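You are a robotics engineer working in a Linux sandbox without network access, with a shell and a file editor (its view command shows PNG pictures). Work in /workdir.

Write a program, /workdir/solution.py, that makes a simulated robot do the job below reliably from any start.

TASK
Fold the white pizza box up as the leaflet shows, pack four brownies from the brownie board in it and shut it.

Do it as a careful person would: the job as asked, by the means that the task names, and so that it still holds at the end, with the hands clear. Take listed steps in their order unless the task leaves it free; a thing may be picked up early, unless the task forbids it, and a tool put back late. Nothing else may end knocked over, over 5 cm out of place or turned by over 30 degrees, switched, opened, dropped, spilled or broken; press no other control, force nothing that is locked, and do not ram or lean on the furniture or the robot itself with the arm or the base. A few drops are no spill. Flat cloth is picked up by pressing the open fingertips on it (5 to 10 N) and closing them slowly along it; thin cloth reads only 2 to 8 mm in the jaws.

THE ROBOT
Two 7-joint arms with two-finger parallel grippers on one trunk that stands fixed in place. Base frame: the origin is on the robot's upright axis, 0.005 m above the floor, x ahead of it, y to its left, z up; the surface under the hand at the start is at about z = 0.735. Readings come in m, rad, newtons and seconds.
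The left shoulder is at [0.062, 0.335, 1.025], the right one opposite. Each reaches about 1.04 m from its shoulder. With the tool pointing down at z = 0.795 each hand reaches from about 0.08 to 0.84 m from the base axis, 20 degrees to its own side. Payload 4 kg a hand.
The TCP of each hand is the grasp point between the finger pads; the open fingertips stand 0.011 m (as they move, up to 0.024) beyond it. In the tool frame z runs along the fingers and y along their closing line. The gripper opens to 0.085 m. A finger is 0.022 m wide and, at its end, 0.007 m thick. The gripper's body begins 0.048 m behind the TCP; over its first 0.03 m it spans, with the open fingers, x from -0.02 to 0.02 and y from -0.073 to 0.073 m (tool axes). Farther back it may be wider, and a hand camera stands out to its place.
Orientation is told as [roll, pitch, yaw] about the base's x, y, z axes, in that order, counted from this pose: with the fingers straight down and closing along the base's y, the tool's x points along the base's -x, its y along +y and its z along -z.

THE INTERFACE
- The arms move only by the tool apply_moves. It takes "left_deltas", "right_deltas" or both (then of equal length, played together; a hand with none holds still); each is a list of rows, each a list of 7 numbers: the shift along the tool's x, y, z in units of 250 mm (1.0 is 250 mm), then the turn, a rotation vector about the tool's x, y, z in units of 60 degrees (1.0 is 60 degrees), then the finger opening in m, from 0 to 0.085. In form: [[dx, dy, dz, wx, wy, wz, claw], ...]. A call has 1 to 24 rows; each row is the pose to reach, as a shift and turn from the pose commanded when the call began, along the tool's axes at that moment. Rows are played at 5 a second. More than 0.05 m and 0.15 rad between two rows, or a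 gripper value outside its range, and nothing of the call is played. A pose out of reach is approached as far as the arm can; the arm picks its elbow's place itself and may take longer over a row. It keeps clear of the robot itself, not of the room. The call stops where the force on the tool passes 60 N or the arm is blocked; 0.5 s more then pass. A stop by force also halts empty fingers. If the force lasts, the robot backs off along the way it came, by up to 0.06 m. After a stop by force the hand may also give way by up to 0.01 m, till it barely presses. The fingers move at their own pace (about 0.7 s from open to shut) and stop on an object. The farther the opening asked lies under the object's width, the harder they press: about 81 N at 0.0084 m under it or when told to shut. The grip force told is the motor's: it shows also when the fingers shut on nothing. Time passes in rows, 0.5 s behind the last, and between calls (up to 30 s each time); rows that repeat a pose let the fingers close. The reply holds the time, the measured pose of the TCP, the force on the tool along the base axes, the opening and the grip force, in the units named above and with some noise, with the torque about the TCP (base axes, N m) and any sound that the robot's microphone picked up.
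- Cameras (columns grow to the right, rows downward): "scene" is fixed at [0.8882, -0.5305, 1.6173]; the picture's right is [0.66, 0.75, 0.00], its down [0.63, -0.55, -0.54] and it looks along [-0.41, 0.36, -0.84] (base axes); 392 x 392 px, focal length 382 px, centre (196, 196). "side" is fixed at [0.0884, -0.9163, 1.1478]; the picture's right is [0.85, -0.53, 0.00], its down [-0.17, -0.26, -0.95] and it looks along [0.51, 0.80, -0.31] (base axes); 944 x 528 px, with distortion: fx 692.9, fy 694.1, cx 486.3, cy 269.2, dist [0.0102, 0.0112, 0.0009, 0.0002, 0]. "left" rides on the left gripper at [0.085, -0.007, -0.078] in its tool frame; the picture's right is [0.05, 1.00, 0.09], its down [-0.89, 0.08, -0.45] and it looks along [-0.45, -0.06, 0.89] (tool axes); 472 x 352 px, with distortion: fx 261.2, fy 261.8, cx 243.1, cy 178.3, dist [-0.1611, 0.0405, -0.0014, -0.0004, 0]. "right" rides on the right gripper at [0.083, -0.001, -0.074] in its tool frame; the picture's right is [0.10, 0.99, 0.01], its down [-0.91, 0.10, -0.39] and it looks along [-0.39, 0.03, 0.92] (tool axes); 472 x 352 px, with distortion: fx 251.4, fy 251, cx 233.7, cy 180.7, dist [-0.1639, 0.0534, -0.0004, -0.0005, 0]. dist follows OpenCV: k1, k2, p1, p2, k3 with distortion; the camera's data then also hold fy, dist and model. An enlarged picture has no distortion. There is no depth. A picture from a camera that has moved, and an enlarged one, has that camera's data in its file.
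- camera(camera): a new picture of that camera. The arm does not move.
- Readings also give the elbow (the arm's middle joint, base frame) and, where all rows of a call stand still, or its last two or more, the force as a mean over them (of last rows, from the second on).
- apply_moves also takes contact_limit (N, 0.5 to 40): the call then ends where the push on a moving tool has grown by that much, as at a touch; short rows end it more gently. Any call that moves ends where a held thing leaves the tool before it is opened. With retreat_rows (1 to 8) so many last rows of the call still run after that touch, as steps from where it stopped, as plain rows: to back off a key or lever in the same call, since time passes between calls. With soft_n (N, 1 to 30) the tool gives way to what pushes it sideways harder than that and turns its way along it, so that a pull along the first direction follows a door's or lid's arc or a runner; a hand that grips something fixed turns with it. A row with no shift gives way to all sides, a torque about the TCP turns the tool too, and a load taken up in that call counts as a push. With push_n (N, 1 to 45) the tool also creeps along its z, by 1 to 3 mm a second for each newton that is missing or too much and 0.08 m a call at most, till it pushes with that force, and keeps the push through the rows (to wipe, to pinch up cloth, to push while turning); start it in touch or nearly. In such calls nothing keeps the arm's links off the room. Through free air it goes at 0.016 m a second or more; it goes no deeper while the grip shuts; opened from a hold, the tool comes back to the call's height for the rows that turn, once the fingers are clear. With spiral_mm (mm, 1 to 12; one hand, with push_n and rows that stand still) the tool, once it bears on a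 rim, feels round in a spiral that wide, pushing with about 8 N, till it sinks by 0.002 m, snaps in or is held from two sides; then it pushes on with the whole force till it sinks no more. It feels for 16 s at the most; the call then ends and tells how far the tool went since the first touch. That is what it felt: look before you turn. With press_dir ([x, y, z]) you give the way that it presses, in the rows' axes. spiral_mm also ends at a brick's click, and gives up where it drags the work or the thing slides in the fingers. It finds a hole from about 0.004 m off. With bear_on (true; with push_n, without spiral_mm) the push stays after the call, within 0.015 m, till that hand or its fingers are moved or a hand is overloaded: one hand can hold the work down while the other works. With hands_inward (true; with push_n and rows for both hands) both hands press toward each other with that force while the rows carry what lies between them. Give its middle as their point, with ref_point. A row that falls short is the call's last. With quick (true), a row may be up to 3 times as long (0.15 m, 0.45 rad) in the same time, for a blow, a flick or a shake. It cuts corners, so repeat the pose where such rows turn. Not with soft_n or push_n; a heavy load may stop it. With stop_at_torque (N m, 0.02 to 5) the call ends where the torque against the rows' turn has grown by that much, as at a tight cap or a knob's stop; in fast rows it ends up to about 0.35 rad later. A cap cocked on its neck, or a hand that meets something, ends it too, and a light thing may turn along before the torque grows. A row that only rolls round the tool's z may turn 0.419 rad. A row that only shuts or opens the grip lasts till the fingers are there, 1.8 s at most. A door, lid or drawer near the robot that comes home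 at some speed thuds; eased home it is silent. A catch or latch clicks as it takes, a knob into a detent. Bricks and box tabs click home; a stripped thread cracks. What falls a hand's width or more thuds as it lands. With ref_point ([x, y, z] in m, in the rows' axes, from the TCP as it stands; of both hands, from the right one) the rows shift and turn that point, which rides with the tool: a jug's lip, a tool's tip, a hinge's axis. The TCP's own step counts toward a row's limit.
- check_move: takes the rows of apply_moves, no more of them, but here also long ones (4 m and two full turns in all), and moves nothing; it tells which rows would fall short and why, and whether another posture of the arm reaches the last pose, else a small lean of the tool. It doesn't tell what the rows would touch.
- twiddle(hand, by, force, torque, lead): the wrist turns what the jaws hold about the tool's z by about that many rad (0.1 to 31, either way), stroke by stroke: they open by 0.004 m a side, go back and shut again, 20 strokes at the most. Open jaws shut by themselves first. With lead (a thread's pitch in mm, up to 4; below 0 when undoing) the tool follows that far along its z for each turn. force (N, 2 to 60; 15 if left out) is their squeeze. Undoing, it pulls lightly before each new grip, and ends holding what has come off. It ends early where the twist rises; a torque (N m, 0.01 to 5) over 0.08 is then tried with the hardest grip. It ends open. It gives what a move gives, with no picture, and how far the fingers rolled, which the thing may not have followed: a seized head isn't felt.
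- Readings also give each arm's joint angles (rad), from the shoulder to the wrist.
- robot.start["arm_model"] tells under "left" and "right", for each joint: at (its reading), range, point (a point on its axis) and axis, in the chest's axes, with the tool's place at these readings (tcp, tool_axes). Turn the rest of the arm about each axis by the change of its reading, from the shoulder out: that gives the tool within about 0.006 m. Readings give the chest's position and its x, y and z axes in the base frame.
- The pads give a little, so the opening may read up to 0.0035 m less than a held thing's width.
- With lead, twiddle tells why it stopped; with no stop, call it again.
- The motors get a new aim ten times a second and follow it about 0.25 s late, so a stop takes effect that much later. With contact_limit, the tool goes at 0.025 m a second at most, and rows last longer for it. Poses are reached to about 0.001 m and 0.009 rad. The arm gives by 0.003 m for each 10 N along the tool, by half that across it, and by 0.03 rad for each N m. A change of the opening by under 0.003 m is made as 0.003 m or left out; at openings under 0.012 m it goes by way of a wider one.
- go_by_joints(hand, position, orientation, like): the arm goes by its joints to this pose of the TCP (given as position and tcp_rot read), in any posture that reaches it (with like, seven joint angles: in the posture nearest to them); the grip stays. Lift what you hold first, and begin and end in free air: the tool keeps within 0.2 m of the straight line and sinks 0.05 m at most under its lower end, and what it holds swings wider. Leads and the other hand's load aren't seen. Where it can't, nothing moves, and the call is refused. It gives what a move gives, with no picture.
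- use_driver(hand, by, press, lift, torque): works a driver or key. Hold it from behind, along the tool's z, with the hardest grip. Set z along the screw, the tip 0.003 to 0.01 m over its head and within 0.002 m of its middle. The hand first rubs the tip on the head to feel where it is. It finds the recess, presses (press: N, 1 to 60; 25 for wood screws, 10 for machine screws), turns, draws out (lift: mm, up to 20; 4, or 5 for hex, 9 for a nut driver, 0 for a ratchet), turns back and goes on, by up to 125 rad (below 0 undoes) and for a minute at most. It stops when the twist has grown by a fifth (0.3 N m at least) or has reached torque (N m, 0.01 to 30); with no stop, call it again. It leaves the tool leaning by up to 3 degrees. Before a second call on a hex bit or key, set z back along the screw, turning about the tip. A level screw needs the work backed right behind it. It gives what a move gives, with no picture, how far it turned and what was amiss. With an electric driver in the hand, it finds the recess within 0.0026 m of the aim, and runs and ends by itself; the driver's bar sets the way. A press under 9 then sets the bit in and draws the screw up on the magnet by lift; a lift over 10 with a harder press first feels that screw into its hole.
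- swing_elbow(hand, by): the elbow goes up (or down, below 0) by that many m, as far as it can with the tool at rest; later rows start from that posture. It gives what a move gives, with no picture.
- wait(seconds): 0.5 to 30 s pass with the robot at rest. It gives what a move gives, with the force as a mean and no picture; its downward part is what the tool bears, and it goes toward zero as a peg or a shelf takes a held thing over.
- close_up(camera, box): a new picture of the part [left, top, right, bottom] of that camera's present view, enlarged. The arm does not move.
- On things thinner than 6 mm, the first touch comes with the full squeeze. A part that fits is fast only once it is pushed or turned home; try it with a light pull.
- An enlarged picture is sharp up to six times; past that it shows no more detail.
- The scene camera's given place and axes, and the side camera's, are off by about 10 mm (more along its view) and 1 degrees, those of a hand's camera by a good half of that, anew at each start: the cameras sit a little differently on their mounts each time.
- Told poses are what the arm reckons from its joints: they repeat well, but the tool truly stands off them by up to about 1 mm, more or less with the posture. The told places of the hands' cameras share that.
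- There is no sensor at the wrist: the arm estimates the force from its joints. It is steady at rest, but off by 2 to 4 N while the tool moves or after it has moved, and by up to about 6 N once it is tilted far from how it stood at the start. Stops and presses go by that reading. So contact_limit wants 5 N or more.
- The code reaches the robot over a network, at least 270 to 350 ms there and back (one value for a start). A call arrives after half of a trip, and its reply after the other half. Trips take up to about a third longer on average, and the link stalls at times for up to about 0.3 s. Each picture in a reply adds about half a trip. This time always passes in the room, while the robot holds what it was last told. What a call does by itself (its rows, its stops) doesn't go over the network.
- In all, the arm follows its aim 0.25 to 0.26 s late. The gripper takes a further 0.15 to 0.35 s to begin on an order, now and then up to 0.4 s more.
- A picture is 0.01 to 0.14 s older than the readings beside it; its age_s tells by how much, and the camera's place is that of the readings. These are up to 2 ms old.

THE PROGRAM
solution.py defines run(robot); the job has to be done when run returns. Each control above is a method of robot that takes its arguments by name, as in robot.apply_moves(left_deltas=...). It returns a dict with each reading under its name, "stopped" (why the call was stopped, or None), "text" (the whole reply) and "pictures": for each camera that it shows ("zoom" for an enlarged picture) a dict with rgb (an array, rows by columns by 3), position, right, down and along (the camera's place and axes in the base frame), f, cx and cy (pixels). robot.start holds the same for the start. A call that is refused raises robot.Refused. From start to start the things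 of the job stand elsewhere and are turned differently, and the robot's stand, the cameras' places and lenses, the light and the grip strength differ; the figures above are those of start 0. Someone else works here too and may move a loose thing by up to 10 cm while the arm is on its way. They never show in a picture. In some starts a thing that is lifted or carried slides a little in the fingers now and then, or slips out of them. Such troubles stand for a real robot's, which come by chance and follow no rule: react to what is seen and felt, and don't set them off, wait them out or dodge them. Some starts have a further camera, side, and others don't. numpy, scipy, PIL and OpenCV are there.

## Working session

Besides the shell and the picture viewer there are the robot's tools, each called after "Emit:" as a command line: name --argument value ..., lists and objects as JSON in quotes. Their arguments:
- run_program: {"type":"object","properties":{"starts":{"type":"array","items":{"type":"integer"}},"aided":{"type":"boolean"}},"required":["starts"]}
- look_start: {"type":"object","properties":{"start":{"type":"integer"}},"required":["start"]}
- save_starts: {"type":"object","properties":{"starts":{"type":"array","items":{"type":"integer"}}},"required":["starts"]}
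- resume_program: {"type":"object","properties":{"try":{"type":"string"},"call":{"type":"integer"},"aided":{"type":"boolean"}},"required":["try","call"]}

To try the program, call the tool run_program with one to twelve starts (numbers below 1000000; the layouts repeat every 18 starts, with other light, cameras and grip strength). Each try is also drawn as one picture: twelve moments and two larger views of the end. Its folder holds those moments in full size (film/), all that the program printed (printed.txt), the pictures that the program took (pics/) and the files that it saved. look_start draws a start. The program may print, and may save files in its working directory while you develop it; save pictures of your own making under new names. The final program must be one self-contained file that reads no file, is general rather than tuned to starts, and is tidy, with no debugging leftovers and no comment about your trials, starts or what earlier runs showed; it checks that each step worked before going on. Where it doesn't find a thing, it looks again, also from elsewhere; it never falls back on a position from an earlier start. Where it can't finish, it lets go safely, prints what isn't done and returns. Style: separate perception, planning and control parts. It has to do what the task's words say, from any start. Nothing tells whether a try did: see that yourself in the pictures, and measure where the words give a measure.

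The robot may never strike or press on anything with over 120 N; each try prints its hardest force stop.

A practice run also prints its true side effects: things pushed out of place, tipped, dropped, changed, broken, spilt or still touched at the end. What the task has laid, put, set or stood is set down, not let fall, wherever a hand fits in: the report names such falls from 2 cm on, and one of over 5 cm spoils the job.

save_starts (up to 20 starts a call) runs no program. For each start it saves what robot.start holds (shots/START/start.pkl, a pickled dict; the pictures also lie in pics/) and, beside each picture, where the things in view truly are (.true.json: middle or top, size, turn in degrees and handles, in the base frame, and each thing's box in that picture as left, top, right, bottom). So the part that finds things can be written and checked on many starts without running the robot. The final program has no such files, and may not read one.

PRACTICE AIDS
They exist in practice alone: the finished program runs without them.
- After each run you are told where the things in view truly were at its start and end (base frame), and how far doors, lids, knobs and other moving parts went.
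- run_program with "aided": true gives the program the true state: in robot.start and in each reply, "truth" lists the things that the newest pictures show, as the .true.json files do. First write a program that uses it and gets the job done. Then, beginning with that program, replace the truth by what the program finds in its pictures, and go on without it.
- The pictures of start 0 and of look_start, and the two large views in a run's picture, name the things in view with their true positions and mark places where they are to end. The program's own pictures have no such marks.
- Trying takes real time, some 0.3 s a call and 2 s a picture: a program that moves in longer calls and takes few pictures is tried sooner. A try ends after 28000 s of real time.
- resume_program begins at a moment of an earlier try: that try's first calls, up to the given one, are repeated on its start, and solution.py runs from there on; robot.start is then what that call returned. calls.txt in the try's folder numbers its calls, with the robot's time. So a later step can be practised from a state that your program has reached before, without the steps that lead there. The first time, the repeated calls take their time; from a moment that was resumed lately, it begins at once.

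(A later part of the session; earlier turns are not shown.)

Emit:
run_program --starts '[0,1,2,3,4,5]' --aided true

```text
start 0: the program ran to its end; ended at 809 s after 412 calls; force stops 0; side effects: none; picture: runs/059_start0/film.png
truly, at the start (base frame, m): white pizza box middle [0.529, 0.042, 0.737], turned 9.0 degrees; brownie middle [0.517, -0.35, 0.76], turned 29.0 degrees; white pizza box inside top [0.529, 0.044, 0.738], turned 9.0 degrees; brownie middle [0.427, -0.301, 0.76], turned -126.0 degrees; brownie middle [0.353, -0.324, 0.76], turned -2.0 degrees; brownie middle [0.408, -0.396, 0.76], turned 85.0 degrees; white pizza box left side middle [0.422, 0.025, 0.737], turned to 0.0 degrees (shut 90.0, open 0.0); white pizza box left back ear middle [0.407, 0.121, 0.737], turned to 0.0 degrees (shut 90.0, open 0.0); white pizza box back wall middle [0.514, 0.139, 0.737], turned to -0.0 degrees (shut 90.0, open 0.0); white pizza box left front ear middle [0.439, -0.074, 0.737], turned to -0.0 degrees (shut 90.0, open 0.0); white pizza box front wall middle [0.545, -0.055, 0.737], turned to -0.0 degrees (shut 90.0, open 0.0); white pizza box wall top middle [0.549, -0.079, 0.737], turned to -0.0 degrees (shut 90.0, open 0.0); white pizza box left lid wing middle [0.401, 0.218, 0.737], turned to 0.0 degrees (shut 90.0, open 0.0); white pizza box lid middle [0.499, 0.231, 0.737], turned to 0.0 degrees (shut 90.0, open 0.0); white pizza box right side middle [0.636, 0.059, 0.737], turned to 0.0 degrees (shut 90.0, open 0.0); white pizza box inner wall middle [0.553, -0.103, 0.737], turned to 0.0 degrees (shut 90.0, open 0.0)
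truly, at the end (base frame, m): white pizza box middle [0.461, 0.041, 0.737], turned -10.0 degrees; brownie middle [0.434, 0.081, 0.751], turned 80.0 degrees; white pizza box inside top [0.461, 0.042, 0.738], turned -10.0 degrees; brownie middle [0.502, 0.07, 0.751], turned -100.0 degrees; brownie middle [0.424, 0.024, 0.751], turned -10.0 degrees; brownie middle [0.517, -0.35, 0.76], turned 29.0 degrees; white pizza box wall top middle [0.448, -0.032, 0.78], turned to 81.0 degrees (shut 90.0, open 0.0); white pizza box inner wall middle [0.449, -0.028, 0.76], turned to 98.0 degrees (shut 90.0, open 0.0); white pizza box front wall middle [0.448, -0.035, 0.759], turned to 89.4 degrees (shut 90.0, open 0.0); white pizza box left front ear middle [0.389, -0.021, 0.759], turned to 89.5 degrees (shut 90.0, open 0.0); white pizza box left side middle [0.375, 0.056, 0.759], turned to 88.6 degrees (shut 90.0, open 0.0); white pizza box right front ear middle [0.507, -0.042, 0.759], turned to 89.5 degrees (shut 90.0, open 0.0); white pizza box left back ear middle [0.412, 0.123, 0.759], turned to 92.4 degrees (shut 90.0, open 0.0); white pizza box right side middle [0.547, 0.025, 0.759], turned to 88.6 degrees (shut 90.0, open 0.0); white pizza box left lid wing middle [0.402, 0.171, 0.836], turned to 92.6 degrees (shut 90.0, open 0.0); white pizza box right back ear middle [0.535, 0.101, 0.759], turned to 92.6 degrees (shut 90.0, open 0.0)
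truly, parts that move: white pizza box left side turns from 90 (shut) to 0 (open) degrees: 0 at the start, 0 to 141.2 on the way, 88.6 at the end; white pizza box left back ear turns from 90 (shut) to 0 (open) degrees: 0 at the start, -14.2 to 172 on the way, 92.4 at the end; white pizza box back wall turns from 90 (shut) to 0 (open) degrees: -0 at the start, -0.2 to 84.8 on the way, 33 at the end; white pizza box left front ear turns from 90 (shut) to 0 (open) degrees: -0 at the start, -14.2 to 171.8 on the way, 89.5 at the end; white pizza box front wall turns from 90 (shut) to 0 (open) degrees: -0 at the start, -0 to 91.1 on the way, 89.4 at the end; white pizza box wall top turns from 90 (shut) to 0 (open) degrees: -0 at the start, -0 to 98.2 on the way, 81 at the end; white pizza box left lid wing turns from 90 (shut) to 0 (open) degrees: 0 at the start, 0 to 172 on the way, 92.6 at the end; white pizza box lid turns from 90 (shut) to 0 (open) degrees: 0 at the start, 0 to 81.7 on the way, 40.3 at the end
Trying again: the brownie isn't where it was.
Trying again: the brownie isn't where it was.
Trying again: the brownie isn't where it was.
Trying again: the brownie isn't where it was.
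Trying again: the brownie isn't where it was.
Trying again: the brownie isn't where it was.
Trying again: the brownie isn't where it was.
Stopped: not all four brownies are in the box. Not done: packing the brownies, shutting the box.

start 1: the program ran to its end; ended at 960 s after 483 calls; force stops 0; side effects: brownie broken; brownie broken; brownie broken; picture: runs/059_start1/film.png
truly, at the start (base frame, m): white pizza box middle [0.596, 0.148, 0.742], turned -106.0 degrees; brownie middle [0.547, -0.199, 0.765], turned -112.0 degrees; white pizza box inside top [0.598, 0.147, 0.743], turned -106.0 degrees; brownie middle [0.508, -0.282, 0.765], turned -115.0 degrees; brownie middle [0.492, -0.153, 0.765], turned 117.0 degrees; brownie middle [0.406, -0.209, 0.765], turned 57.0 degrees; brownie board middle [0.494, -0.2, 0.746], turned -39.0 degrees; white pizza box front wall middle [0.501, 0.174, 0.742], turned to -0.0 degrees (shut 90.0, open 0.0); white pizza box wall top middle [0.477, 0.181, 0.742], turned to -0.0 degrees (shut 90.0, open 0.0); white pizza box inner wall middle [0.454, 0.188, 0.742], turned to 0.0 degrees (shut 90.0, open 0.0); white pizza box left front ear middle [0.529, 0.279, 0.742], turned to -0.0 degrees (shut 90.0, open 0.0); white pizza box right front ear middle [0.47, 0.071, 0.742], turned to -0.0 degrees (shut 90.0, open 0.0); white pizza box left side middle [0.625, 0.252, 0.742], turned to 0.0 degrees (shut 90.0, open 0.0); white pizza box right side middle [0.567, 0.044, 0.742], turned to 0.0 degrees (shut 90.0, open 0.0); white pizza box back wall middle [0.691, 0.121, 0.742], turned to -0.0 degrees (shut 90.0, open 0.0); white pizza box left back ear middle [0.719, 0.225, 0.742], turned to 0.0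 degrees (shut 90.0, open 0.0)
truly, at the end (base frame, m): white pizza box middle [0.483, 0.184, 0.742], turned -19.0 degrees; brownie middle [0.461, 0.229, 0.751], turned -109.0 degrees; white pizza box inside top [0.484, 0.186, 0.743], turned -19.0 degrees; brownie middle [0.46, 0.229, 0.771], turned 71.0 degrees; brownie middle [0.527, 0.206, 0.756], turned 71.0 degrees; brownie middle [0.46, 0.23, 0.795], turned -109.0 degrees; white pizza box lid flap middle [0.531, 0.323, 0.916], turned to 48.6 degrees (shut 90.0, open 0.0); white pizza box left lid wing middle [0.443, 0.324, 0.841], turned to 85.6 degrees (shut 90.0, open 0.0); white pizza box lid middle [0.527, 0.311, 0.833], turned to 40.4 degrees (shut 90.0, open 0.0); brownie board middle [0.494, -0.2, 0.746], turned -39.0 degrees; white pizza box right lid wing middle [0.602, 0.27, 0.841], turned to 81.1 degrees (shut 90.0, open 0.0); white pizza box left back ear middle [0.448, 0.273, 0.764], turned to 92.1 degrees (shut 90.0, open 0.0); white pizza box back wall middle [0.514, 0.274, 0.754], turned to 32.5 degrees (shut 90.0, open 0.0); white pizza box right back ear middle [0.566, 0.231, 0.764], turned to 95.0 degrees (shut 90.0, open 0.0); white pizza box left side middle [0.401, 0.213, 0.764], turned to 88.6 degrees (shut 90.0, open 0.0); white pizza box right side middle [0.566, 0.156, 0.764], turned to 88.6 degrees (shut 90.0, open 0.0)
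truly, parts that move: white pizza box front wall turns from 90 (shut) to 0 (open) degrees: -0 at the start, -0 to 90.7 on the way, 89.4 at the end; white pizza box wall top turns from 90 (shut) to 0 (open) degrees: -0 at the start, -0 to 98.9 on the way, 81.3 at the end; white pizza box inner wall turns from 90 (shut) to 0 (open) degrees: 0 at the start, 0 to 109.9 on the way, 97.7 at the end; white pizza box left front ear turns from 90 (shut) to 0 (open) degrees: -0 at the start, -9 to 171.4 on the way, 89.5 at the end; white pizza box right front ear turns from 90 (shut) to 0 (open) degrees: -0 at the start, -11.1 to 172 on the way, 89.5 at the end; white pizza box left side turns from 90 (shut) to 0 (open) degrees: 0 at the start, 0 to 138.7 on the way, 88.6 at the end; white pizza box right side turns from 90 (shut) to 0 (open) degrees: 0 at the start, 0 to 139.7 on the way, 88.6 at the end; white pizza box back wall turns from 90 (shut) to 0 (open) degrees: -0 at the start, -0.1 to 82.5 on the way, 32.5 at the end
Trying again: a side wall doesn't stand.
Trying again: no brownie is found.
Trying again: no brownie is found.
Trying again: no brownie is found.
Trying again: no brownie is found.
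Trying again: no brownie is found.
Trying again: no brownie is found.
Stopped: not all four brownies are in the box. Not done: packing the brownies, shutting the box.

start 2: the program ran to its end; ended at 549 s after 267 calls; force stops 0; side effects: none; picture: runs/059_start2/film.png
truly, at the start (base frame, m): white pizza box middle [0.477, 0.198, 0.736], turned -92.0 degrees; brownie middle [0.445, -0.04, 0.761], turned -142.0 degrees; white pizza box inside top [0.479, 0.198, 0.737], turned -92.0 degrees; brownie middle [0.418, -0.147, 0.761], turned 60.0 degrees; brownie middle [0.503, -0.207, 0.761], turned -26.0 degrees; brownie middle [0.539, -0.077, 0.761], turned -102.0 degrees; brownie board middle [0.472, -0.126, 0.741], turned 67.0 degrees; white pizza box back wall middle [0.575, 0.194, 0.736], turned to -0.0 degrees (shut 90.0, open 0.0); white pizza box right side middle [0.473, 0.09, 0.736], turned to 0.0 degrees (shut 90.0, open 0.0); white pizza box right back ear middle [0.57, 0.086, 0.736], turned to 0.0 degrees (shut 90.0, open 0.0); box leaflet middle [0.759, -0.16, 0.867], turned -87.0 degrees; white pizza box front wall middle [0.379, 0.202, 0.736], turned to -0.0 degrees (shut 90.0, open 0.0); white pizza box left side middle [0.481, 0.306, 0.736], turned to 0.0 degrees (shut 90.0, open 0.0); white pizza box left back ear middle [0.579, 0.302, 0.736], turned to 0.0 degrees (shut 90.0, open 0.0); white pizza box lid middle [0.668, 0.191, 0.736], turned to 0.0 degrees (shut 90.0, open 0.0); white pizza box right front ear middle [0.372, 0.094, 0.736], turned to -0.0 degrees (shut 90.0, open 0.0)
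truly, at the end (base frame, m): white pizza box middle [0.418, 0.251, 0.736], turned -95.0 degrees; brownie middle [0.445, -0.04, 0.761], turned -142.0 degrees; white pizza box inside top [0.42, 0.25, 0.738], turned -95.0 degrees; brownie middle [0.418, -0.147, 0.761], turned 60.0 degrees; brownie middle [0.503, -0.207, 0.761], turned -26.0 degrees; brownie middle [0.539, -0.077, 0.761], turned -102.0 degrees; white pizza box left back ear middle [0.495, 0.309, 0.76], turned to 92.5 degrees (shut 90.0, open 0.0); white pizza box inner wall middle [0.281, 0.262, 0.766], turned to -0.1 degrees (shut 90.0, open 0.0); white pizza box right front ear middle [0.341, 0.194, 0.761], turned to 93.0 degrees (shut 90.0, open 0.0); white pizza box left front ear middle [0.352, 0.318, 0.76], turned to 92.8 degrees (shut 90.0, open 0.0); white pizza box wall top middle [0.297, 0.261, 0.748], turned to 35.8 degrees (shut 90.0, open 0.0); white pizza box front wall middle [0.32, 0.259, 0.741], turned to 12.3 degrees (shut 90.0, open 0.0); white pizza box left side middle [0.425, 0.339, 0.758], turned to 83.8 degrees (shut 90.0, open 0.0); white pizza box back wall middle [0.516, 0.242, 0.736], turned to -0.0 degrees (shut 90.0, open 0.0); white pizza box right back ear middle [0.484, 0.179, 0.761], turned to 92.8 degrees (shut 90.0, open 0.0); white pizza box right side middle [0.41, 0.161, 0.757], turned to 82.0 degrees (shut 90.0, open 0.0)
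truly, parts that move: white pizza box back wall turns from 90 (shut) to 0 (open) degrees: -0 at the start, -0.1 to -0 on the way, -0 at the end; white pizza box right side turns from 90 (shut) to 0 (open) degrees: 0 at the start, 0 to 139.5 on the way, 82 at the end; white pizza box right back ear turns from 90 (shut) to 0 (open) degrees: 0 at the start, -10.6 to 172 on the way, 92.8 at the end; white pizza box front wall turns from 90 (shut) to 0 (open) degrees: -0 at the start, -0 to 26.8 on the way, 12.3 at the end; white pizza box left side turns from 90 (shut) to 0 (open) degrees: 0 at the start, 0 to 142.7 on the way, 83.8 at the end; white pizza box left back ear turns from 90 (shut) to 0 (open) degrees: 0 at the start, -18.5 to 172 on the way, 92.5 at the end; white pizza box lid turns from 90 (shut) to 0 (open) degrees: 0 at the start, 0 to 0.1 on the way, -0 at the end; white pizza box right front ear turns from 90 (shut) to 0 (open) degrees: -0 at the start, -10.7 to 172 on the way, 93 at the end
Trying again: the card isn't between the fingers as it should be.
Trying again: the card isn't between the fingers as it should be.
Trying again: the card isn't between the fingers as it should be.
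Stopped: the card isn't between the fingers as it should be. Not done: locking the front wall, raising the lid, folding the lid's flaps, packing the brownies, shutting the box.

start 3: the program ran to its end; ended at 622 s after 297 calls; force stops 0; side effects: none; picture: runs/059_start3/film.png
truly, at the start (base frame, m): white pizza box middle [0.438, 0.161, 0.736], turned -123.0 degrees; brownie middle [0.463, -0.33, 0.759], turned -173.0 degrees; white pizza box inside top [0.44, 0.16, 0.738], turned -123.0 degrees; brownie middle [0.361, -0.271, 0.759], turned 143.0 degrees; brownie middle [0.448, -0.215, 0.759], turned 20.0 degrees; brownie middle [0.513, -0.262, 0.759], turned 167.0 degrees; white pizza box back wall middle [0.521, 0.108, 0.736], turned to -0.0 degrees (shut 90.0, open 0.0); brownie board middle [0.46, -0.28, 0.741], turned 135.0 degrees; white pizza box left back ear middle [0.579, 0.2, 0.736], turned to 0.0 degrees (shut 90.0, open 0.0); white pizza box lid middle [0.6, 0.058, 0.736], turned to 0.0 degrees (shut 90.0, open 0.0); white pizza box left side middle [0.497, 0.252, 0.736], turned to 0.0 degrees (shut 90.0, open 0.0); white pizza box left lid wing middle [0.655, 0.14, 0.736], turned to 0.0 degrees (shut 90.0, open 0.0); white pizza box right back ear middle [0.463, 0.018, 0.736], turned to 0.0 degrees (shut 90.0, open 0.0); box leaflet middle [0.815, -0.352, 0.868], turned -77.0 degrees; white pizza box right side middle [0.38, 0.07, 0.736], turned to 0.0 degrees (shut 90.0, open 0.0); white pizza box right lid wing middle [0.549, -0.026, 0.736], turned to 0.0 degrees (shut 90.0, open 0.0)
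truly, at the end (base frame, m): white pizza box middle [0.572, 0.14, 0.736], turned -95.0 degrees; brownie middle [0.463, -0.33, 0.759], turned -173.0 degrees; white pizza box inside top [0.574, 0.14, 0.738], turned -95.0 degrees; brownie middle [0.361, -0.271, 0.759], turned 143.0 degrees; brownie middle [0.448, -0.215, 0.759], turned 20.0 degrees; brownie middle [0.513, -0.262, 0.759], turned 167.0 degrees; white pizza box inner wall middle [0.46, 0.15, 0.774], turned to 2.0 degrees (shut 90.0, open 0.0); white pizza box left back ear middle [0.649, 0.199, 0.761], turned to 93.0 degrees (shut 90.0, open 0.0); white pizza box right front ear middle [0.495, 0.084, 0.762], turned to 92.9 degrees (shut 90.0, open 0.0); white pizza box left front ear middle [0.506, 0.209, 0.761], turned to 92.9 degrees (shut 90.0, open 0.0); white pizza box wall top middle [0.455, 0.151, 0.75], turned to 88.4 degrees (shut 90.0, open 0.0); white pizza box front wall middle [0.475, 0.149, 0.741], turned to 13.2 degrees (shut 90.0, open 0.0); white pizza box left side middle [0.58, 0.229, 0.758], turned to 82.6 degrees (shut 90.0, open 0.0); white pizza box right back ear middle [0.638, 0.069, 0.761], turned to 92.5 degrees (shut 90.0, open 0.0); white pizza box back wall middle [0.67, 0.132, 0.736], turned to 0.0 degrees (shut 90.0, open 0.0); white pizza box right side middle [0.564, 0.051, 0.758], turned to 81.7 degrees (shut 90.0, open 0.0)
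truly, parts that move: white pizza box back wall turns from 90 (shut) to 0 (open) degrees: -0 at the start, -0.6 to 0.1 on the way, 0 at the end; white pizza box left back ear turns from 90 (shut) to 0 (open) degrees: 0 at the start, -12.3 to 172 on the way, 93 at the end; white pizza box lid turns from 90 (shut) to 0 (open) degrees: 0 at the start, 0 to 0.1 on the way, -0 at the end; white pizza box left side turns from 90 (shut) to 0 (open) degrees: 0 at the start, 0 to 140.2 on the way, 82.6 at the end; white pizza box left lid wing turns from 90 (shut) to 0 (open) degrees: 0 at the start, 0 to 0 on the way, 0 at the end; white pizza box right back ear turns from 90 (shut) to 0 (open) degrees: 0 at the start, -9.1 to 172 on the way, 92.5 at the end; white pizza box right side turns from 90 (shut) to 0 (open) degrees: 0 at the start, 0 to 138.8 on the way, 81.7 at the end; white pizza box right lid wing turns from 90 (shut) to 0 (open) degrees: 0 at the start, 0 to 0.1 on the way, 0.1 at the end
Trying again: the card isn't between the fingers as it should be.
Trying again: the card isn't between the fingers as it should be.
Trying again: the card isn't between the fingers as it should be.
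Stopped: the card isn't between the fingers as it should be. Not done: locking the front wall, raising the lid, folding the lid's flaps, packing the brownies, shutting the box.

start 4: the program ran to its end; ended at 880 s after 445 calls; force stops 0; side effects: brownie broken; brownie broken; picture: runs/059_start4/film.png
truly, at the start (base frame, m): white pizza box middle [0.48, 0.111, 0.742], turned -115.0 degrees; brownie middle [0.436, -0.258, 0.766], turned 90.0 degrees; white pizza box inside top [0.481, 0.11, 0.744], turned -115.0 degrees; brownie middle [0.517, -0.233, 0.766], turned 20.0 degrees; brownie middle [0.548, -0.327, 0.766], turned 18.0 degrees; brownie middle [0.45, -0.334, 0.766], turned 149.0 degrees; white pizza box back wall middle [0.569, 0.069, 0.742], turned to -0.0 degrees (shut 90.0, open 0.0); white pizza box left back ear middle [0.614, 0.167, 0.742], turned to 0.0 degrees (shut 90.0, open 0.0); white pizza box left side middle [0.526, 0.209, 0.742], turned to 0.0 degrees (shut 90.0, open 0.0); white pizza box right back ear middle [0.522, -0.028, 0.742], turned to 0.0 degrees (shut 90.0, open 0.0); white pizza box right side middle [0.434, 0.013, 0.742], turned to 0.0 degrees (shut 90.0, open 0.0); white pizza box lid middle [0.653, 0.029, 0.742], turned to 0.0 degrees (shut 90.0, open 0.0); white pizza box front wall middle [0.391, 0.153, 0.742], turned to -0.0 degrees (shut 90.0, open 0.0); white pizza box left lid wing middle [0.697, 0.117, 0.742], turned to 0.0 degrees (shut 90.0, open 0.0); white pizza box wall top middle [0.369, 0.164, 0.742], turned to -0.0 degrees (shut 90.0, open 0.0); white pizza box left front ear middle [0.435, 0.251, 0.742], turned to -0.0 degrees (shut 90.0, open 0.0)
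truly, at the end (base frame, m): white pizza box middle [0.449, 0.172, 0.742], turned -30.0 degrees; brownie middle [0.438, 0.222, 0.75], turned 61.0 degrees; white pizza box inside top [0.45, 0.173, 0.744], turned -30.0 degrees; brownie middle [0.438, 0.223, 0.764], turned 57.0 degrees; brownie middle [0.497, 0.187, 0.757], turned 150.0 degrees; brownie middle [0.438, 0.225, 0.784], turned -29.0 degrees; white pizza box lid flap middle [0.522, 0.299, 0.916], turned to 49.6 degrees (shut 90.0, open 0.0); white pizza box left lid wing middle [0.438, 0.316, 0.841], turned to 91.8 degrees (shut 90.0, open 0.0); white pizza box lid middle [0.516, 0.289, 0.834], turned to 40.1 degrees (shut 90.0, open 0.0); white pizza box right lid wing middle [0.579, 0.235, 0.841], turned to 91.8 degrees (shut 90.0, open 0.0); brownie board middle [0.492, -0.274, 0.747], turned 10.0 degrees; white pizza box left back ear middle [0.43, 0.265, 0.764], turned to 92.5 degrees (shut 90.0, open 0.0); white pizza box back wall middle [0.496, 0.254, 0.754], turned to 32.3 degrees (shut 90.0, open 0.0); white pizza box right back ear middle [0.539, 0.203, 0.764], turned to 92.8 degrees (shut 90.0, open 0.0); white pizza box left side middle [0.373, 0.215, 0.764], turned to 88.6 degrees (shut 90.0, open 0.0); box leaflet middle [0.782, -0.345, 0.874], turned -86.0 degrees
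truly, parts that move: white pizza box back wall turns from 90 (shut) to 0 (open) degrees: -0 at the start, -0.3 to 82.3 on the way, 32.3 at the end; white pizza box left back ear turns from 90 (shut) to 0 (open) degrees: 0 at the start, -13.7 to 172 on the way, 92.5 at the end; white pizza box left side turns from 90 (shut) to 0 (open) degrees: 0 at the start, 0 to 140.9 on the way, 88.6 at the end; white pizza box right back ear turns from 90 (shut) to 0 (open) degrees: 0 at the start, -14.4 to 171.9 on the way, 92.8 at the end; white pizza box right side turns from 90 (shut) to 0 (open) degrees: 0 at the start, 0 to 141.2 on the way, 88.6 at the end; white pizza box lid turns from 90 (shut) to 0 (open) degrees: 0 at the start, 0 to 83.7 on the way, 40.1 at the end; white pizza box front wall turns from 90 (shut) to 0 (open) degrees: -0 at the start, -0 to 91.2 on the way, 89.4 at the end; white pizza box left lid wing turns from 90 (shut) to 0 (open) degrees: 0 at the start, 0 to 172 on the way, 91.8 at the end
Trying again: the brownie isn't where it was.
Trying again: the brownie isn't where it was.
Trying again: the brownie isn't where it was.
Trying again: the brownie isn't where it was.
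Trying again: the brownie isn't where it was.
Trying again: no brownie is found.
Stopped: not all four brownies are in the box. Not done: packing the brownies, shutting the box.

start 5: the program ran to its end; ended at 555 s after 271 calls; force stops 0; side effects: none; picture: runs/059_start5/film.png
truly, at the start (base frame, m): white pizza box middle [0.391, 0.291, 0.751], turned -24.0 degrees; brownie middle [0.407, -0.175, 0.775], turned -176.0 degrees; white pizza box inside top [0.391, 0.293, 0.752], turned -24.0 degrees; brownie middle [0.46, -0.02, 0.775], turned -162.0 degrees; brownie middle [0.385, -0.031, 0.775], turned -108.0 degrees; brownie middle [0.5, -0.12, 0.775], turned -112.0 degrees; white pizza box right side middle [0.489, 0.247, 0.751], turned to 0.0 degrees (shut 90.0, open 0.0); brownie board middle [0.446, -0.091, 0.755], turned 107.0 degrees; white pizza box right front ear middle [0.449, 0.156, 0.751], turned to -0.0 degrees (shut 90.0, open 0.0); white pizza box right back ear middle [0.529, 0.337, 0.751], turned to 0.0 degrees (shut 90.0, open 0.0); white pizza box front wall middle [0.351, 0.201, 0.751], turned to -0.0 degrees (shut 90.0, open 0.0); white pizza box wall top middle [0.341, 0.178, 0.751], turned to -0.0 degrees (shut 90.0, open 0.0); white pizza box back wall middle [0.43, 0.381, 0.751], turned to -0.0 degrees (shut 90.0, open 0.0); white pizza box inner wall middle [0.331, 0.156, 0.751], turned to 0.0 degrees (shut 90.0, open 0.0); white pizza box right lid wing middle [0.559, 0.429, 0.751], turned to 0.0 degrees (shut 90.0, open 0.0); white pizza box left side middle [0.292, 0.335, 0.751], turned to 0.0 degrees (shut 90.0, open 0.0)
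truly, at the end (base frame, m): white pizza box middle [0.449, 0.219, 0.751], turned -94.0 degrees; brownie middle [0.407, -0.175, 0.775], turned -176.0 degrees; white pizza box inside top [0.45, 0.219, 0.752], turned -94.0 degrees; brownie middle [0.46, -0.02, 0.775], turned -162.0 degrees; brownie middle [0.385, -0.031, 0.775], turned -108.0 degrees; brownie middle [0.5, -0.12, 0.775], turned -112.0 degrees; white pizza box inner wall middle [0.332, 0.228, 0.79], turned to -0.3 degrees (shut 90.0, open 0.0); white pizza box left back ear middle [0.525, 0.278, 0.775], turned to 92.9 degrees (shut 90.0, open 0.0); white pizza box left front ear middle [0.382, 0.286, 0.775], turned to 92.9 degrees (shut 90.0, open 0.0); white pizza box right front ear middle [0.372, 0.161, 0.776], turned to 92.7 degrees (shut 90.0, open 0.0); white pizza box wall top middle [0.331, 0.228, 0.765], turned to 78.2 degrees (shut 90.0, open 0.0); white pizza box front wall middle [0.352, 0.226, 0.756], turned to 14.9 degrees (shut 90.0, open 0.0); white pizza box left side middle [0.455, 0.308, 0.772], turned to 83.2 degrees (shut 90.0, open 0.0); white pizza box back wall middle [0.547, 0.212, 0.751], turned to 0.0 degrees (shut 90.0, open 0.0); white pizza box right back ear middle [0.516, 0.148, 0.775], turned to 93.1 degrees (shut 90.0, open 0.0); white pizza box right side middle [0.442, 0.129, 0.772], turned to 81.2 degrees (shut 90.0, open 0.0)
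truly, parts that move: white pizza box right side turns from 90 (shut) to 0 (open) degrees: 0 at the start, 0 to 137.9 on the way, 81.2 at the end; white pizza box right front ear turns from 90 (shut) to 0 (open) degrees: -0 at the start, -7.3 to 172 on the way, 92.7 at the end; white pizza box right back ear turns from 90 (shut) to 0 (open) degrees: 0 at the start, -7.3 to 172 on the way, 93.1 at the end; white pizza box front wall turns from 90 (shut) to 0 (open) degrees: -0 at the start, -0 to 90.9 on the way, 14.9 at the end; white pizza box wall top turns from 90 (shut) to 0 (open) degrees: -0 at the start, -0 to 157.6 on the way, 78.2 at the end; white pizza box back wall turns from 90 (shut) to 0 (open) degrees: -0 at the start, -0.2 to -0 on the way, 0 at the end; white pizza box inner wall turns from 90 (shut) to 0 (open) degrees: 0 at the start, -0.3 to 13.6 on the way, -0.3 at the end; white pizza box right lid wing turns from 90 (shut) to 0 (open) degrees: 0 at the start, 0 to 0 on the way, 0 at the end
Trying again: the card isn't between the fingers as it should be.
Trying again: the card isn't between the fingers as it should be.
Trying again: the card isn't between the fingers as it should be.
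Stopped: the card isn't between the fingers as it should be. Not done: locking the front wall, raising the lid, folding the lid's flaps, packing the brownies, shutting the box.
```

```bash
cd /workdir && ls dev dev/src && wc -l dev/src/* && cat dev/build.sh && cat dev/src/4_job*
```

```text
dev:
build.sh
dbg.py
last.sh
lib0.py
lib1.py
load.py
mont.py
resume.py
run_a.py
run_b.py
show.py
src
t1.py
t_blank.py
t_br.py
t_charts.py
t_col.py
t_ear.py
t_plan.py
t_table.py
tables.pkl

dev/src:
0_geometry.py
1_perception.py
1b_things.py
2a_planning.py
2b_folds.py
2c_places.py
3_control.py
4_job.py
  159 dev/src/0_geometry.py
  259 dev/src/1_perception.py
  164 dev/src/1b_things.py
  117 dev/src/2a_planning.py
  282 dev/src/2b_folds.py
  139 dev/src/2c_places.py
  127 dev/src/3_control.py
  367 dev/src/4_job.py
 1614 total
#!/bin/bash
cd /workdir; cat $(ls dev/src/*.py | LC_ALL=C sort) "$@" > solution.py; python3 -m py_compile solution.py; rm -rf __pycache__

# -------------------------------------------------------------------------- the job

HOLDING_FORCE = 36.0
SEARCH_AREA = ((250, -300), (800, 500))


class Job:
    def __init__(self, robot):
        self.arms = Arms(robot)
        self.box = self.table = None
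        self.views = []
        self.marks = dict(FLAT_PARTS)
        self.headroom = {"left": 110, "right": 110}
        self.survey_shifts = itertools.cycle([(0, 0, 0), (-30, -90, 30), (30, 60, 30)])
        self.front_rolled = False
        self.brownie_sizes = []

    # Looking

    def survey(self):
        """Finds the blank, corrects the cameras' mounts by it and maps the table."""
        arms, views, shift = self.arms, [], next(self.survey_shifts)
        for hand in HANDS:
            arms.mounts[hand][:] = 0
            arms.unwind(hand, survey_poses(hand, shift)[1])
        for left, right in zip(*(survey_poses(hand, shift) for hand in HANDS)):
            arms.travel(left=left, right=right)
            views += [arms.look(hand) for hand in HANDS]
        rough, _ = search_shape(views, FLAT_BLANK, *SEARCH_AREA, 740, range(-180, 180, 3))
        self.box, agreement = fit_shape(views, FLAT_BLANK, rough, (20, 12, 6, 3), 10, True)
        if agreement < 0.4:
            raise Failure("the flat box isn't found")
        for hand in HANDS:
            for height, swing, lean in ((170, 80, 0), (260, 0, 25), (170, -80, 0)):
                arms.travel(**{hand: hover_pose(hand, self.box.at((0, 40, 0)), height, swing, lean),
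                               OTHER[hand]: rest_pose(OTHER[hand])})
                views.append(arms.look(hand))
        self.box, agreement = fit_shape(views, FLAT_BLANK, self.box, (12, 6, 3), 10, True)
        if agreement < 0.75:
            raise Failure("the pictures of the flat box don't agree")
        self.feel_table()
        table = Table(views, self.box)
        table.board = find_board(views[2:6], table)
        self.table = table
        self.locate()

    def feel_table(self):
        pose = self.box.hand(0, 0, CARD, -60 - self.box.yaw)
        self.approach(left=pose, right=rest_pose("right"))
        self.arms.press("left", pose, 14)
        self.box = self.box.sub(0, 0, self.box.local(self.arms.pose("left").tips)[2] - CARD + PAD_GIVE)

    def locate(self):
        """Finds the box anew by the edges that are still where the blank has them, or by its rim."""
        shape = edges(*self.marks.values())
        most_turn = 180 if "lid" in self.marks else 42
        for height in (225, 280, 250, 225):
            self.approach(**lookout_poses(self.box.at((0, 45, 0)), height))
            self.views = [self.arms.look(hand) for hand in HANDS]
            place, self.agreement = fit_shape(self.views, shape, self.box, (12, 6, 3))
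            if self.agreement > 0.55:
                self.box = place
                return
            x, y, z = self.box.origin
            rough, _ = search_shape(self.views, shape, (x - 150, y - 150), (x + 150, y + 150), z,
                                    self.box.yaw + np.arange(-most_turn, most_turn + 1, 3))
            place, agreement = fit_shape(self.views, shape, rough, (12, 6, 3))
            if agreement > 0.4:
                self.box = place
        raise Failure("the box isn't found again")

    def box_in_place(self):
        self.glance = share_seen([self.arms.look(hand) for hand in HANDS], edges(*self.marks.values()), self.box, 4)
        return self.glance > 0.3

    # Common moves

    def clear(self, *hands):
        for hand in hands:
            self.arms.rise(hand, self.box.origin[2] + self.headroom[hand])

    def approach(self, **goals):
        """Brings hands over these poses, high enough to pass over the box."""
        self.clear(*goals)
        heights = {hand: self.box.local(goal.tips)[2] for hand, goal in goals.items()}
        self.arms.travel(**{hand: goal.shifted(UP * max(self.headroom[hand] - heights[hand], 0))
                            for hand, goal in goals.items()})

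    def get_ready(self, work):
        holding = pressing_pose(self.box, *best_stance(self.table, self.box, work))
        self.approach(**{work.hand: work.parts[0](self.box)[0].poses[0], OTHER[work.hand]: holding})
        return holding

    def begin(self, work):
        """One hand holds the box down, the other is ready over its first pose."""
        holding = self.get_ready(work)
        if not self.box_in_place():
            self.locate()
            holding = self.get_ready(work)
        self.arms.press(OTHER[work.hand], holding, HOLDING_FORCE)

    def do(self, work, pinches=()):
        """Does a work and looks at the box. The parts numbered in `pinches` have to end with card in the fingers."""
        self.begin(work)
        for number, part in enumerate(work.parts):
            self.arms.play(work.hand, part(self.box))
            if number in pinches:
                self.expect_width(work.hand, CARD)
        self.clear(work.hand)
        self.locate()

    def pinches(self, hand, width):
        return -1.7 < self.arms.pose(hand).opening - width < 2.5

    def expect_width(self, hand, width):
        if not self.pinches(hand, width):
            raise Failure("the card isn't between the fingers as it should be")

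    def slide(self, grips, outline, goal):
        grip, places = sliding_way(self.table, grips, outline, self.box, goal)
        hand = grip.hand
        self.approach(**{hand: grip.pose(self.box, 26), OTHER[hand]: rest_pose(OTHER[hand])})
        self.arms.move(**{hand: [grip.pose(self.box, 26)]})
        self.arms.move(**{hand: [grip.pose(self.box)] * 4})
        self.expect_width(hand, grip.thickness)
        self.arms.move(20, **{hand: [grip.pose(place, height=19) for place in places] + [grip.pose(goal)]})
        self.arms.move(**{hand: [grip.pose(goal, 26)] * 4})
        self.box = goal
        self.locate()
        if apart(self.box, goal) > 25:
            raise Failure("the box hasn't come along")

    def let_go(self):
        """Opens the fingers a little and lifts both hands off the work, the one that holds it down last."""
        for hand in sorted(HANDS, key=lambda hand: self.arms.force(hand)[2]):
            pose = self.arms.pose(hand)
            self.arms.move(**{hand: [pose.opened(min(pose.opening + 14, 85) if pose.opening > 1 else 0)] * 3})
            if self.box is not None:
                self.clear(hand)

    def attempt(self, step, *details, tries=4):
        """Does a step, and does it again from a fresh look if it fails."""
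        for _ in range(tries - 1):
            try:
                return step(*details)
            except Failure as failure:
                print("Trying again: %s." % failure)
                self.let_go()
                if self.table is not None:
                    self.locate()
        return step(*details)

    # The leaflet's steps

    def find_things(self):
        self.attempt(self.survey)

    def raise_side(self, sides):
        """Raises the handiest of these side walls, and leaves only that one in the list."""
        side, work = best_side(self.table, self.box, sides)
        sides[:] = [side]
        self.marks.pop(side, None)
        self.do(work)
        if side_angle(self.views, self.box, side) < 65:
            raise Failure("a side wall doesn't stand")
        return side

    def raise_sides(self):
        first = self.attempt(self.raise_side, list(BOTH))
        works = [side_work(-first, near_hand(-first), 90), ears_work(-1), ears_work(1), FRONT_WORK]
        goal = best_place(self.table, works, BLANK_OUTLINE, range(-115, -70, 10))
        self.attempt(self.slide, side_grips(first), BLANK_OUTLINE, goal)
        self.attempt(self.raise_side, [-first])

    def fold_ears_of(self, side):
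        self.do(ears_work(side))
        self.note = [round(float(ear_contrast(self.views, self.box, side, end)), 2) for end in BOTH]
        if min(ear_contrast(self.views, self.box, side, end) for end in BOTH) < 0.18:
            raise Failure("an ear isn't folded in")

    def fold_ears(self):
        for side in BOTH:
            self.attempt(self.fold_ears_of, side)

    def lift_front(self):
        self.do(FRONT_WORK._replace(parts=[front_lift_strokes]))
        self.note = share_seen(self.views, edges(FLAT_PARTS["front"]), self.box, 3)
        if self.note > 0.7:
            raise Failure("the front still lies flat")

    def roll_front(self):
        self.begin(FRONT_WORK._replace(parts=[front_roll_strokes]))
        strokes = front_roll_strokes(self.box, self.front_rolled)
        self.front_rolled = True
        self.arms.play("right", strokes)
        for _ in range(3):
            if self.arms.pose("right").opening > 3 * CARD + 2:
                self.arms.play("right", front_rock_strokes(self.box, self.box.local(self.arms.pose("right").tips)[2]))
        self.expect_width("right", 3 * CARD)
        self.arms.play("right", front_slot_strokes(self.box))

    def front_stands(self):
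        self.note = share_seen(self.views, FRONT_RIM, self.box, 5)
        return self.note > 0.6

    def lock_front(self):
        if self.front_stands():
            self.begin(FRONT_WORK._replace(parts=[front_click_strokes]))
        else:
            self.arms.heard = ""
            self.roll_front()
        for stroke in front_click_strokes(self.box):
            if self.arms.heard.count("click") < 2:
                self.arms.play("right", [stroke])
        self.clear("right")
        self.locate()
        self.front_stands()
        if "click" not in self.arms.heard:
            raise Failure("the tabs haven't clicked in")

    def fold_front(self):
        del self.marks["front"]
        self.attempt(self.lift_front)
        self.attempt(self.lock_front)
        self.marks.update(TRAY_PARTS)

    def raise_lid(self):
        works = [LID_WORK, wing_work(-1), wing_work(1), FLAP_WORK, PACKING_WORK, SHUTTING_WORK]
        goal = best_place(self.table, works, TRAY_OUTLINE, range(-40, 25, 10))
        self.attempt(self.slide, TRAY_GRIPS, TRAY_OUTLINE, goal)
        del self.marks["lid"]
        self.headroom["left"] = 225
        self.attempt(self.do, LID_WORK, [0])

    def fold_lid_flaps(self):
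        for side in BOTH:
            self.attempt(self.do, wing_work(side), [0])
        self.attempt(self.do, FLAP_WORK, [0])

    # The brownies

    def sort_brownies(self):
        """The free berths, the brownies that lie in the others, and those that lie astray in the box."""
        self.locate()
        free, packed, astray = list(BERTHS), [], []
        for brownie in find_brownies(self.views[1], self.table, self.box):
            spot = self.box.local(brownie.place.origin)[:2]
            berths = [berth for berth in free if np.abs(spot - berth).max() < 12]
            if berths:
                free.remove(berths[0])
                packed.append(brownie)
            elif over_tray(self.box, brownie.place):
                astray.append(brownie)
        return free, packed, astray

    def seek_brownies(self):
        """The brownies outside the box, looked for over the board and then round it."""
        board = self.table.board.place.origin
        between = (board + self.box.origin) / 2
        for spot in (board, between, between + (100, 0, 0), board - (0, 120, 0)):
            self.approach(right=Frame(spot, -15).hand(0, -55, 190, 90, 85, 12, -90), left=rest_pose("left"))
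            found = [brownie for brownie in find_brownies(self.arms.look("right"), self.table, self.box)
                     if not over_tray(self.box, brownie.place)]
            if found:
                self.brownie_sizes += [brownie.size for brownie in found]
                return found
        raise Failure("no brownie is found")

    def close_in(self, brownie):
        """Hovers right over a brownie and gives its place as seen from there."""
        hover = brownie_pose(brownie.place, BROWNIE_HEIGHT + 12, 85)
        self.approach(right=hover, left=rest_pose("left"))
        self.arms.move(20, right=[hover])
        view = self.arms.look("right")
        seen = fit_block([view], brownie.place.origin, BROWNIE_HEIGHT, BROWNIE_SIZES, 14)
        place = Frame(seen.place.origin, brownie.place.yaw + wrap(seen.place.yaw - brownie.place.yaw, 90))
        self.note = (brownie, Block(place, seen.size), darkness(view, place), wood_share(view, place))
        if wood_share(view, place) > 0.2 or apart(place, brownie.place, 25) > 10:
            raise Failure("the brownie isn't where it was")
        self.brownie_sizes.append(seen.size)
        return place

    def take(self, place, size):
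        """Closes the fingers in small steps till they hold the soft brownie, and gives their opening."""
        self.arms.move(right=[brownie_pose(place, BROWNIE_HEIGHT + 8, size + 15)] * 3)
        self.arms.move(12, right=[brownie_pose(place, 0, size + 15)])
        for squeeze in (-8.6, -2.4, 0.8, 4.0, 7.2, 10.4):
            self.arms.move(right=[brownie_pose(place, 0, size - squeeze)] * 2)
            if squeeze > 3 and self.arms.grip("right") > (2.5 if squeeze > 6 else 4.0):
                self.arms.wait(0.5)
                if self.arms.grip("right") > 2.2:
                    break
        return size - squeeze

    def expect_held(self, place, height):
        self.note = darkness(self.arms.look("right"), place.sub(0, 0, height))
        if self.note < 0.2:
            raise Failure("the brownie isn't in the fingers")

    def pack_one(self, brownie, berth):
        place = self.close_in(brownie)
        size = np.median(self.brownie_sizes) + 2.5
        opening = self.take(place, size)
        height = self.box.origin[2] + CARD + 60 - place.origin[2]
        self.arms.move(10, right=[brownie_pose(place, height, opening)])
        self.expect_held(place, height)
        strokes = laying_strokes(self.box, berth, opening)
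        self.arms.move(25, right=free_way("right", self.arms.commanded["right"], strokes[0].poses[0]))
        self.expect_held(self.box.sub(*berth, CARD), 60)
        self.arms.play("right", strokes)
        self.arms.move(right=[self.arms.commanded["right"].opened(size + 6)] * 3)
        self.clear("right")

    def pack(self):
        for _ in range(10):
            free, packed, astray = self.sort_brownies()
            if not free:
                return
            try:
                self.pack_one(best_grasp(self.table, astray or self.seek_brownies(), packed), free[0])
            except Failure as failure:
                print("Trying again: %s." % failure)
                self.let_go()
        raise Failure("not all four brownies are in the box")

    # The lid

    def is_shut(self):
        """An open lid hides the back rim from in front, and one that is ajar the front rim from behind."""
        self.note = [share_seen(self.views, BACK_RIM, self.box, 5)]
        if self.note[0] < 0.6:
            return False
        self.arms.travel(left=self.box.hand(0, 70, 150, 90, 85, 15, 90), right=rest_pose("right"))
        self.note.append(share_seen([self.arms.look("left")], FRONT_RIM, self.box, 5))
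        return self.note[1] > 0.6

    def lay_lid(self):
        turns = shutting_turns(self.box)
        self.approach(**{hand: stroke.poses[0] for hand, stroke in turns[:2]})
        for hand, stroke in turns:
            self.arms.play(hand, [stroke])
        self.arms.move(left=[self.box.hand(0, 110, 35, 0)])
        self.locate()
        if not self.is_shut():
            raise Failure("the lid isn't shut")

    def shut(self):
        self.attempt(self.lay_lid, tries=2)
        self.approach(**{hand: rest_pose(hand) for hand in HANDS})


def run(robot):
    job = Job(robot)
    steps = [("finding the box and the brownies", job.find_things), ("raising the side walls", job.raise_sides),
             ("folding the ears in", job.fold_ears), ("locking the front wall", job.fold_front),
             ("raising the lid", job.raise_lid), ("folding the lid's flaps", job.fold_lid_flaps),
             ("packing the brownies", job.pack), ("shutting the box", job.shut)]
    try:
        while steps:
            steps[0][1]()
            del steps[0]
        print("The box is folded, packed and shut.")
    except (Failure, robot.Refused) as failure:
        print("Stopped: %s. Not done: %s." % (failure, ", ".join(name for name, _ in steps)))
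        with contextlib.suppress(Failure, robot.Refused):
            job.let_go()
```

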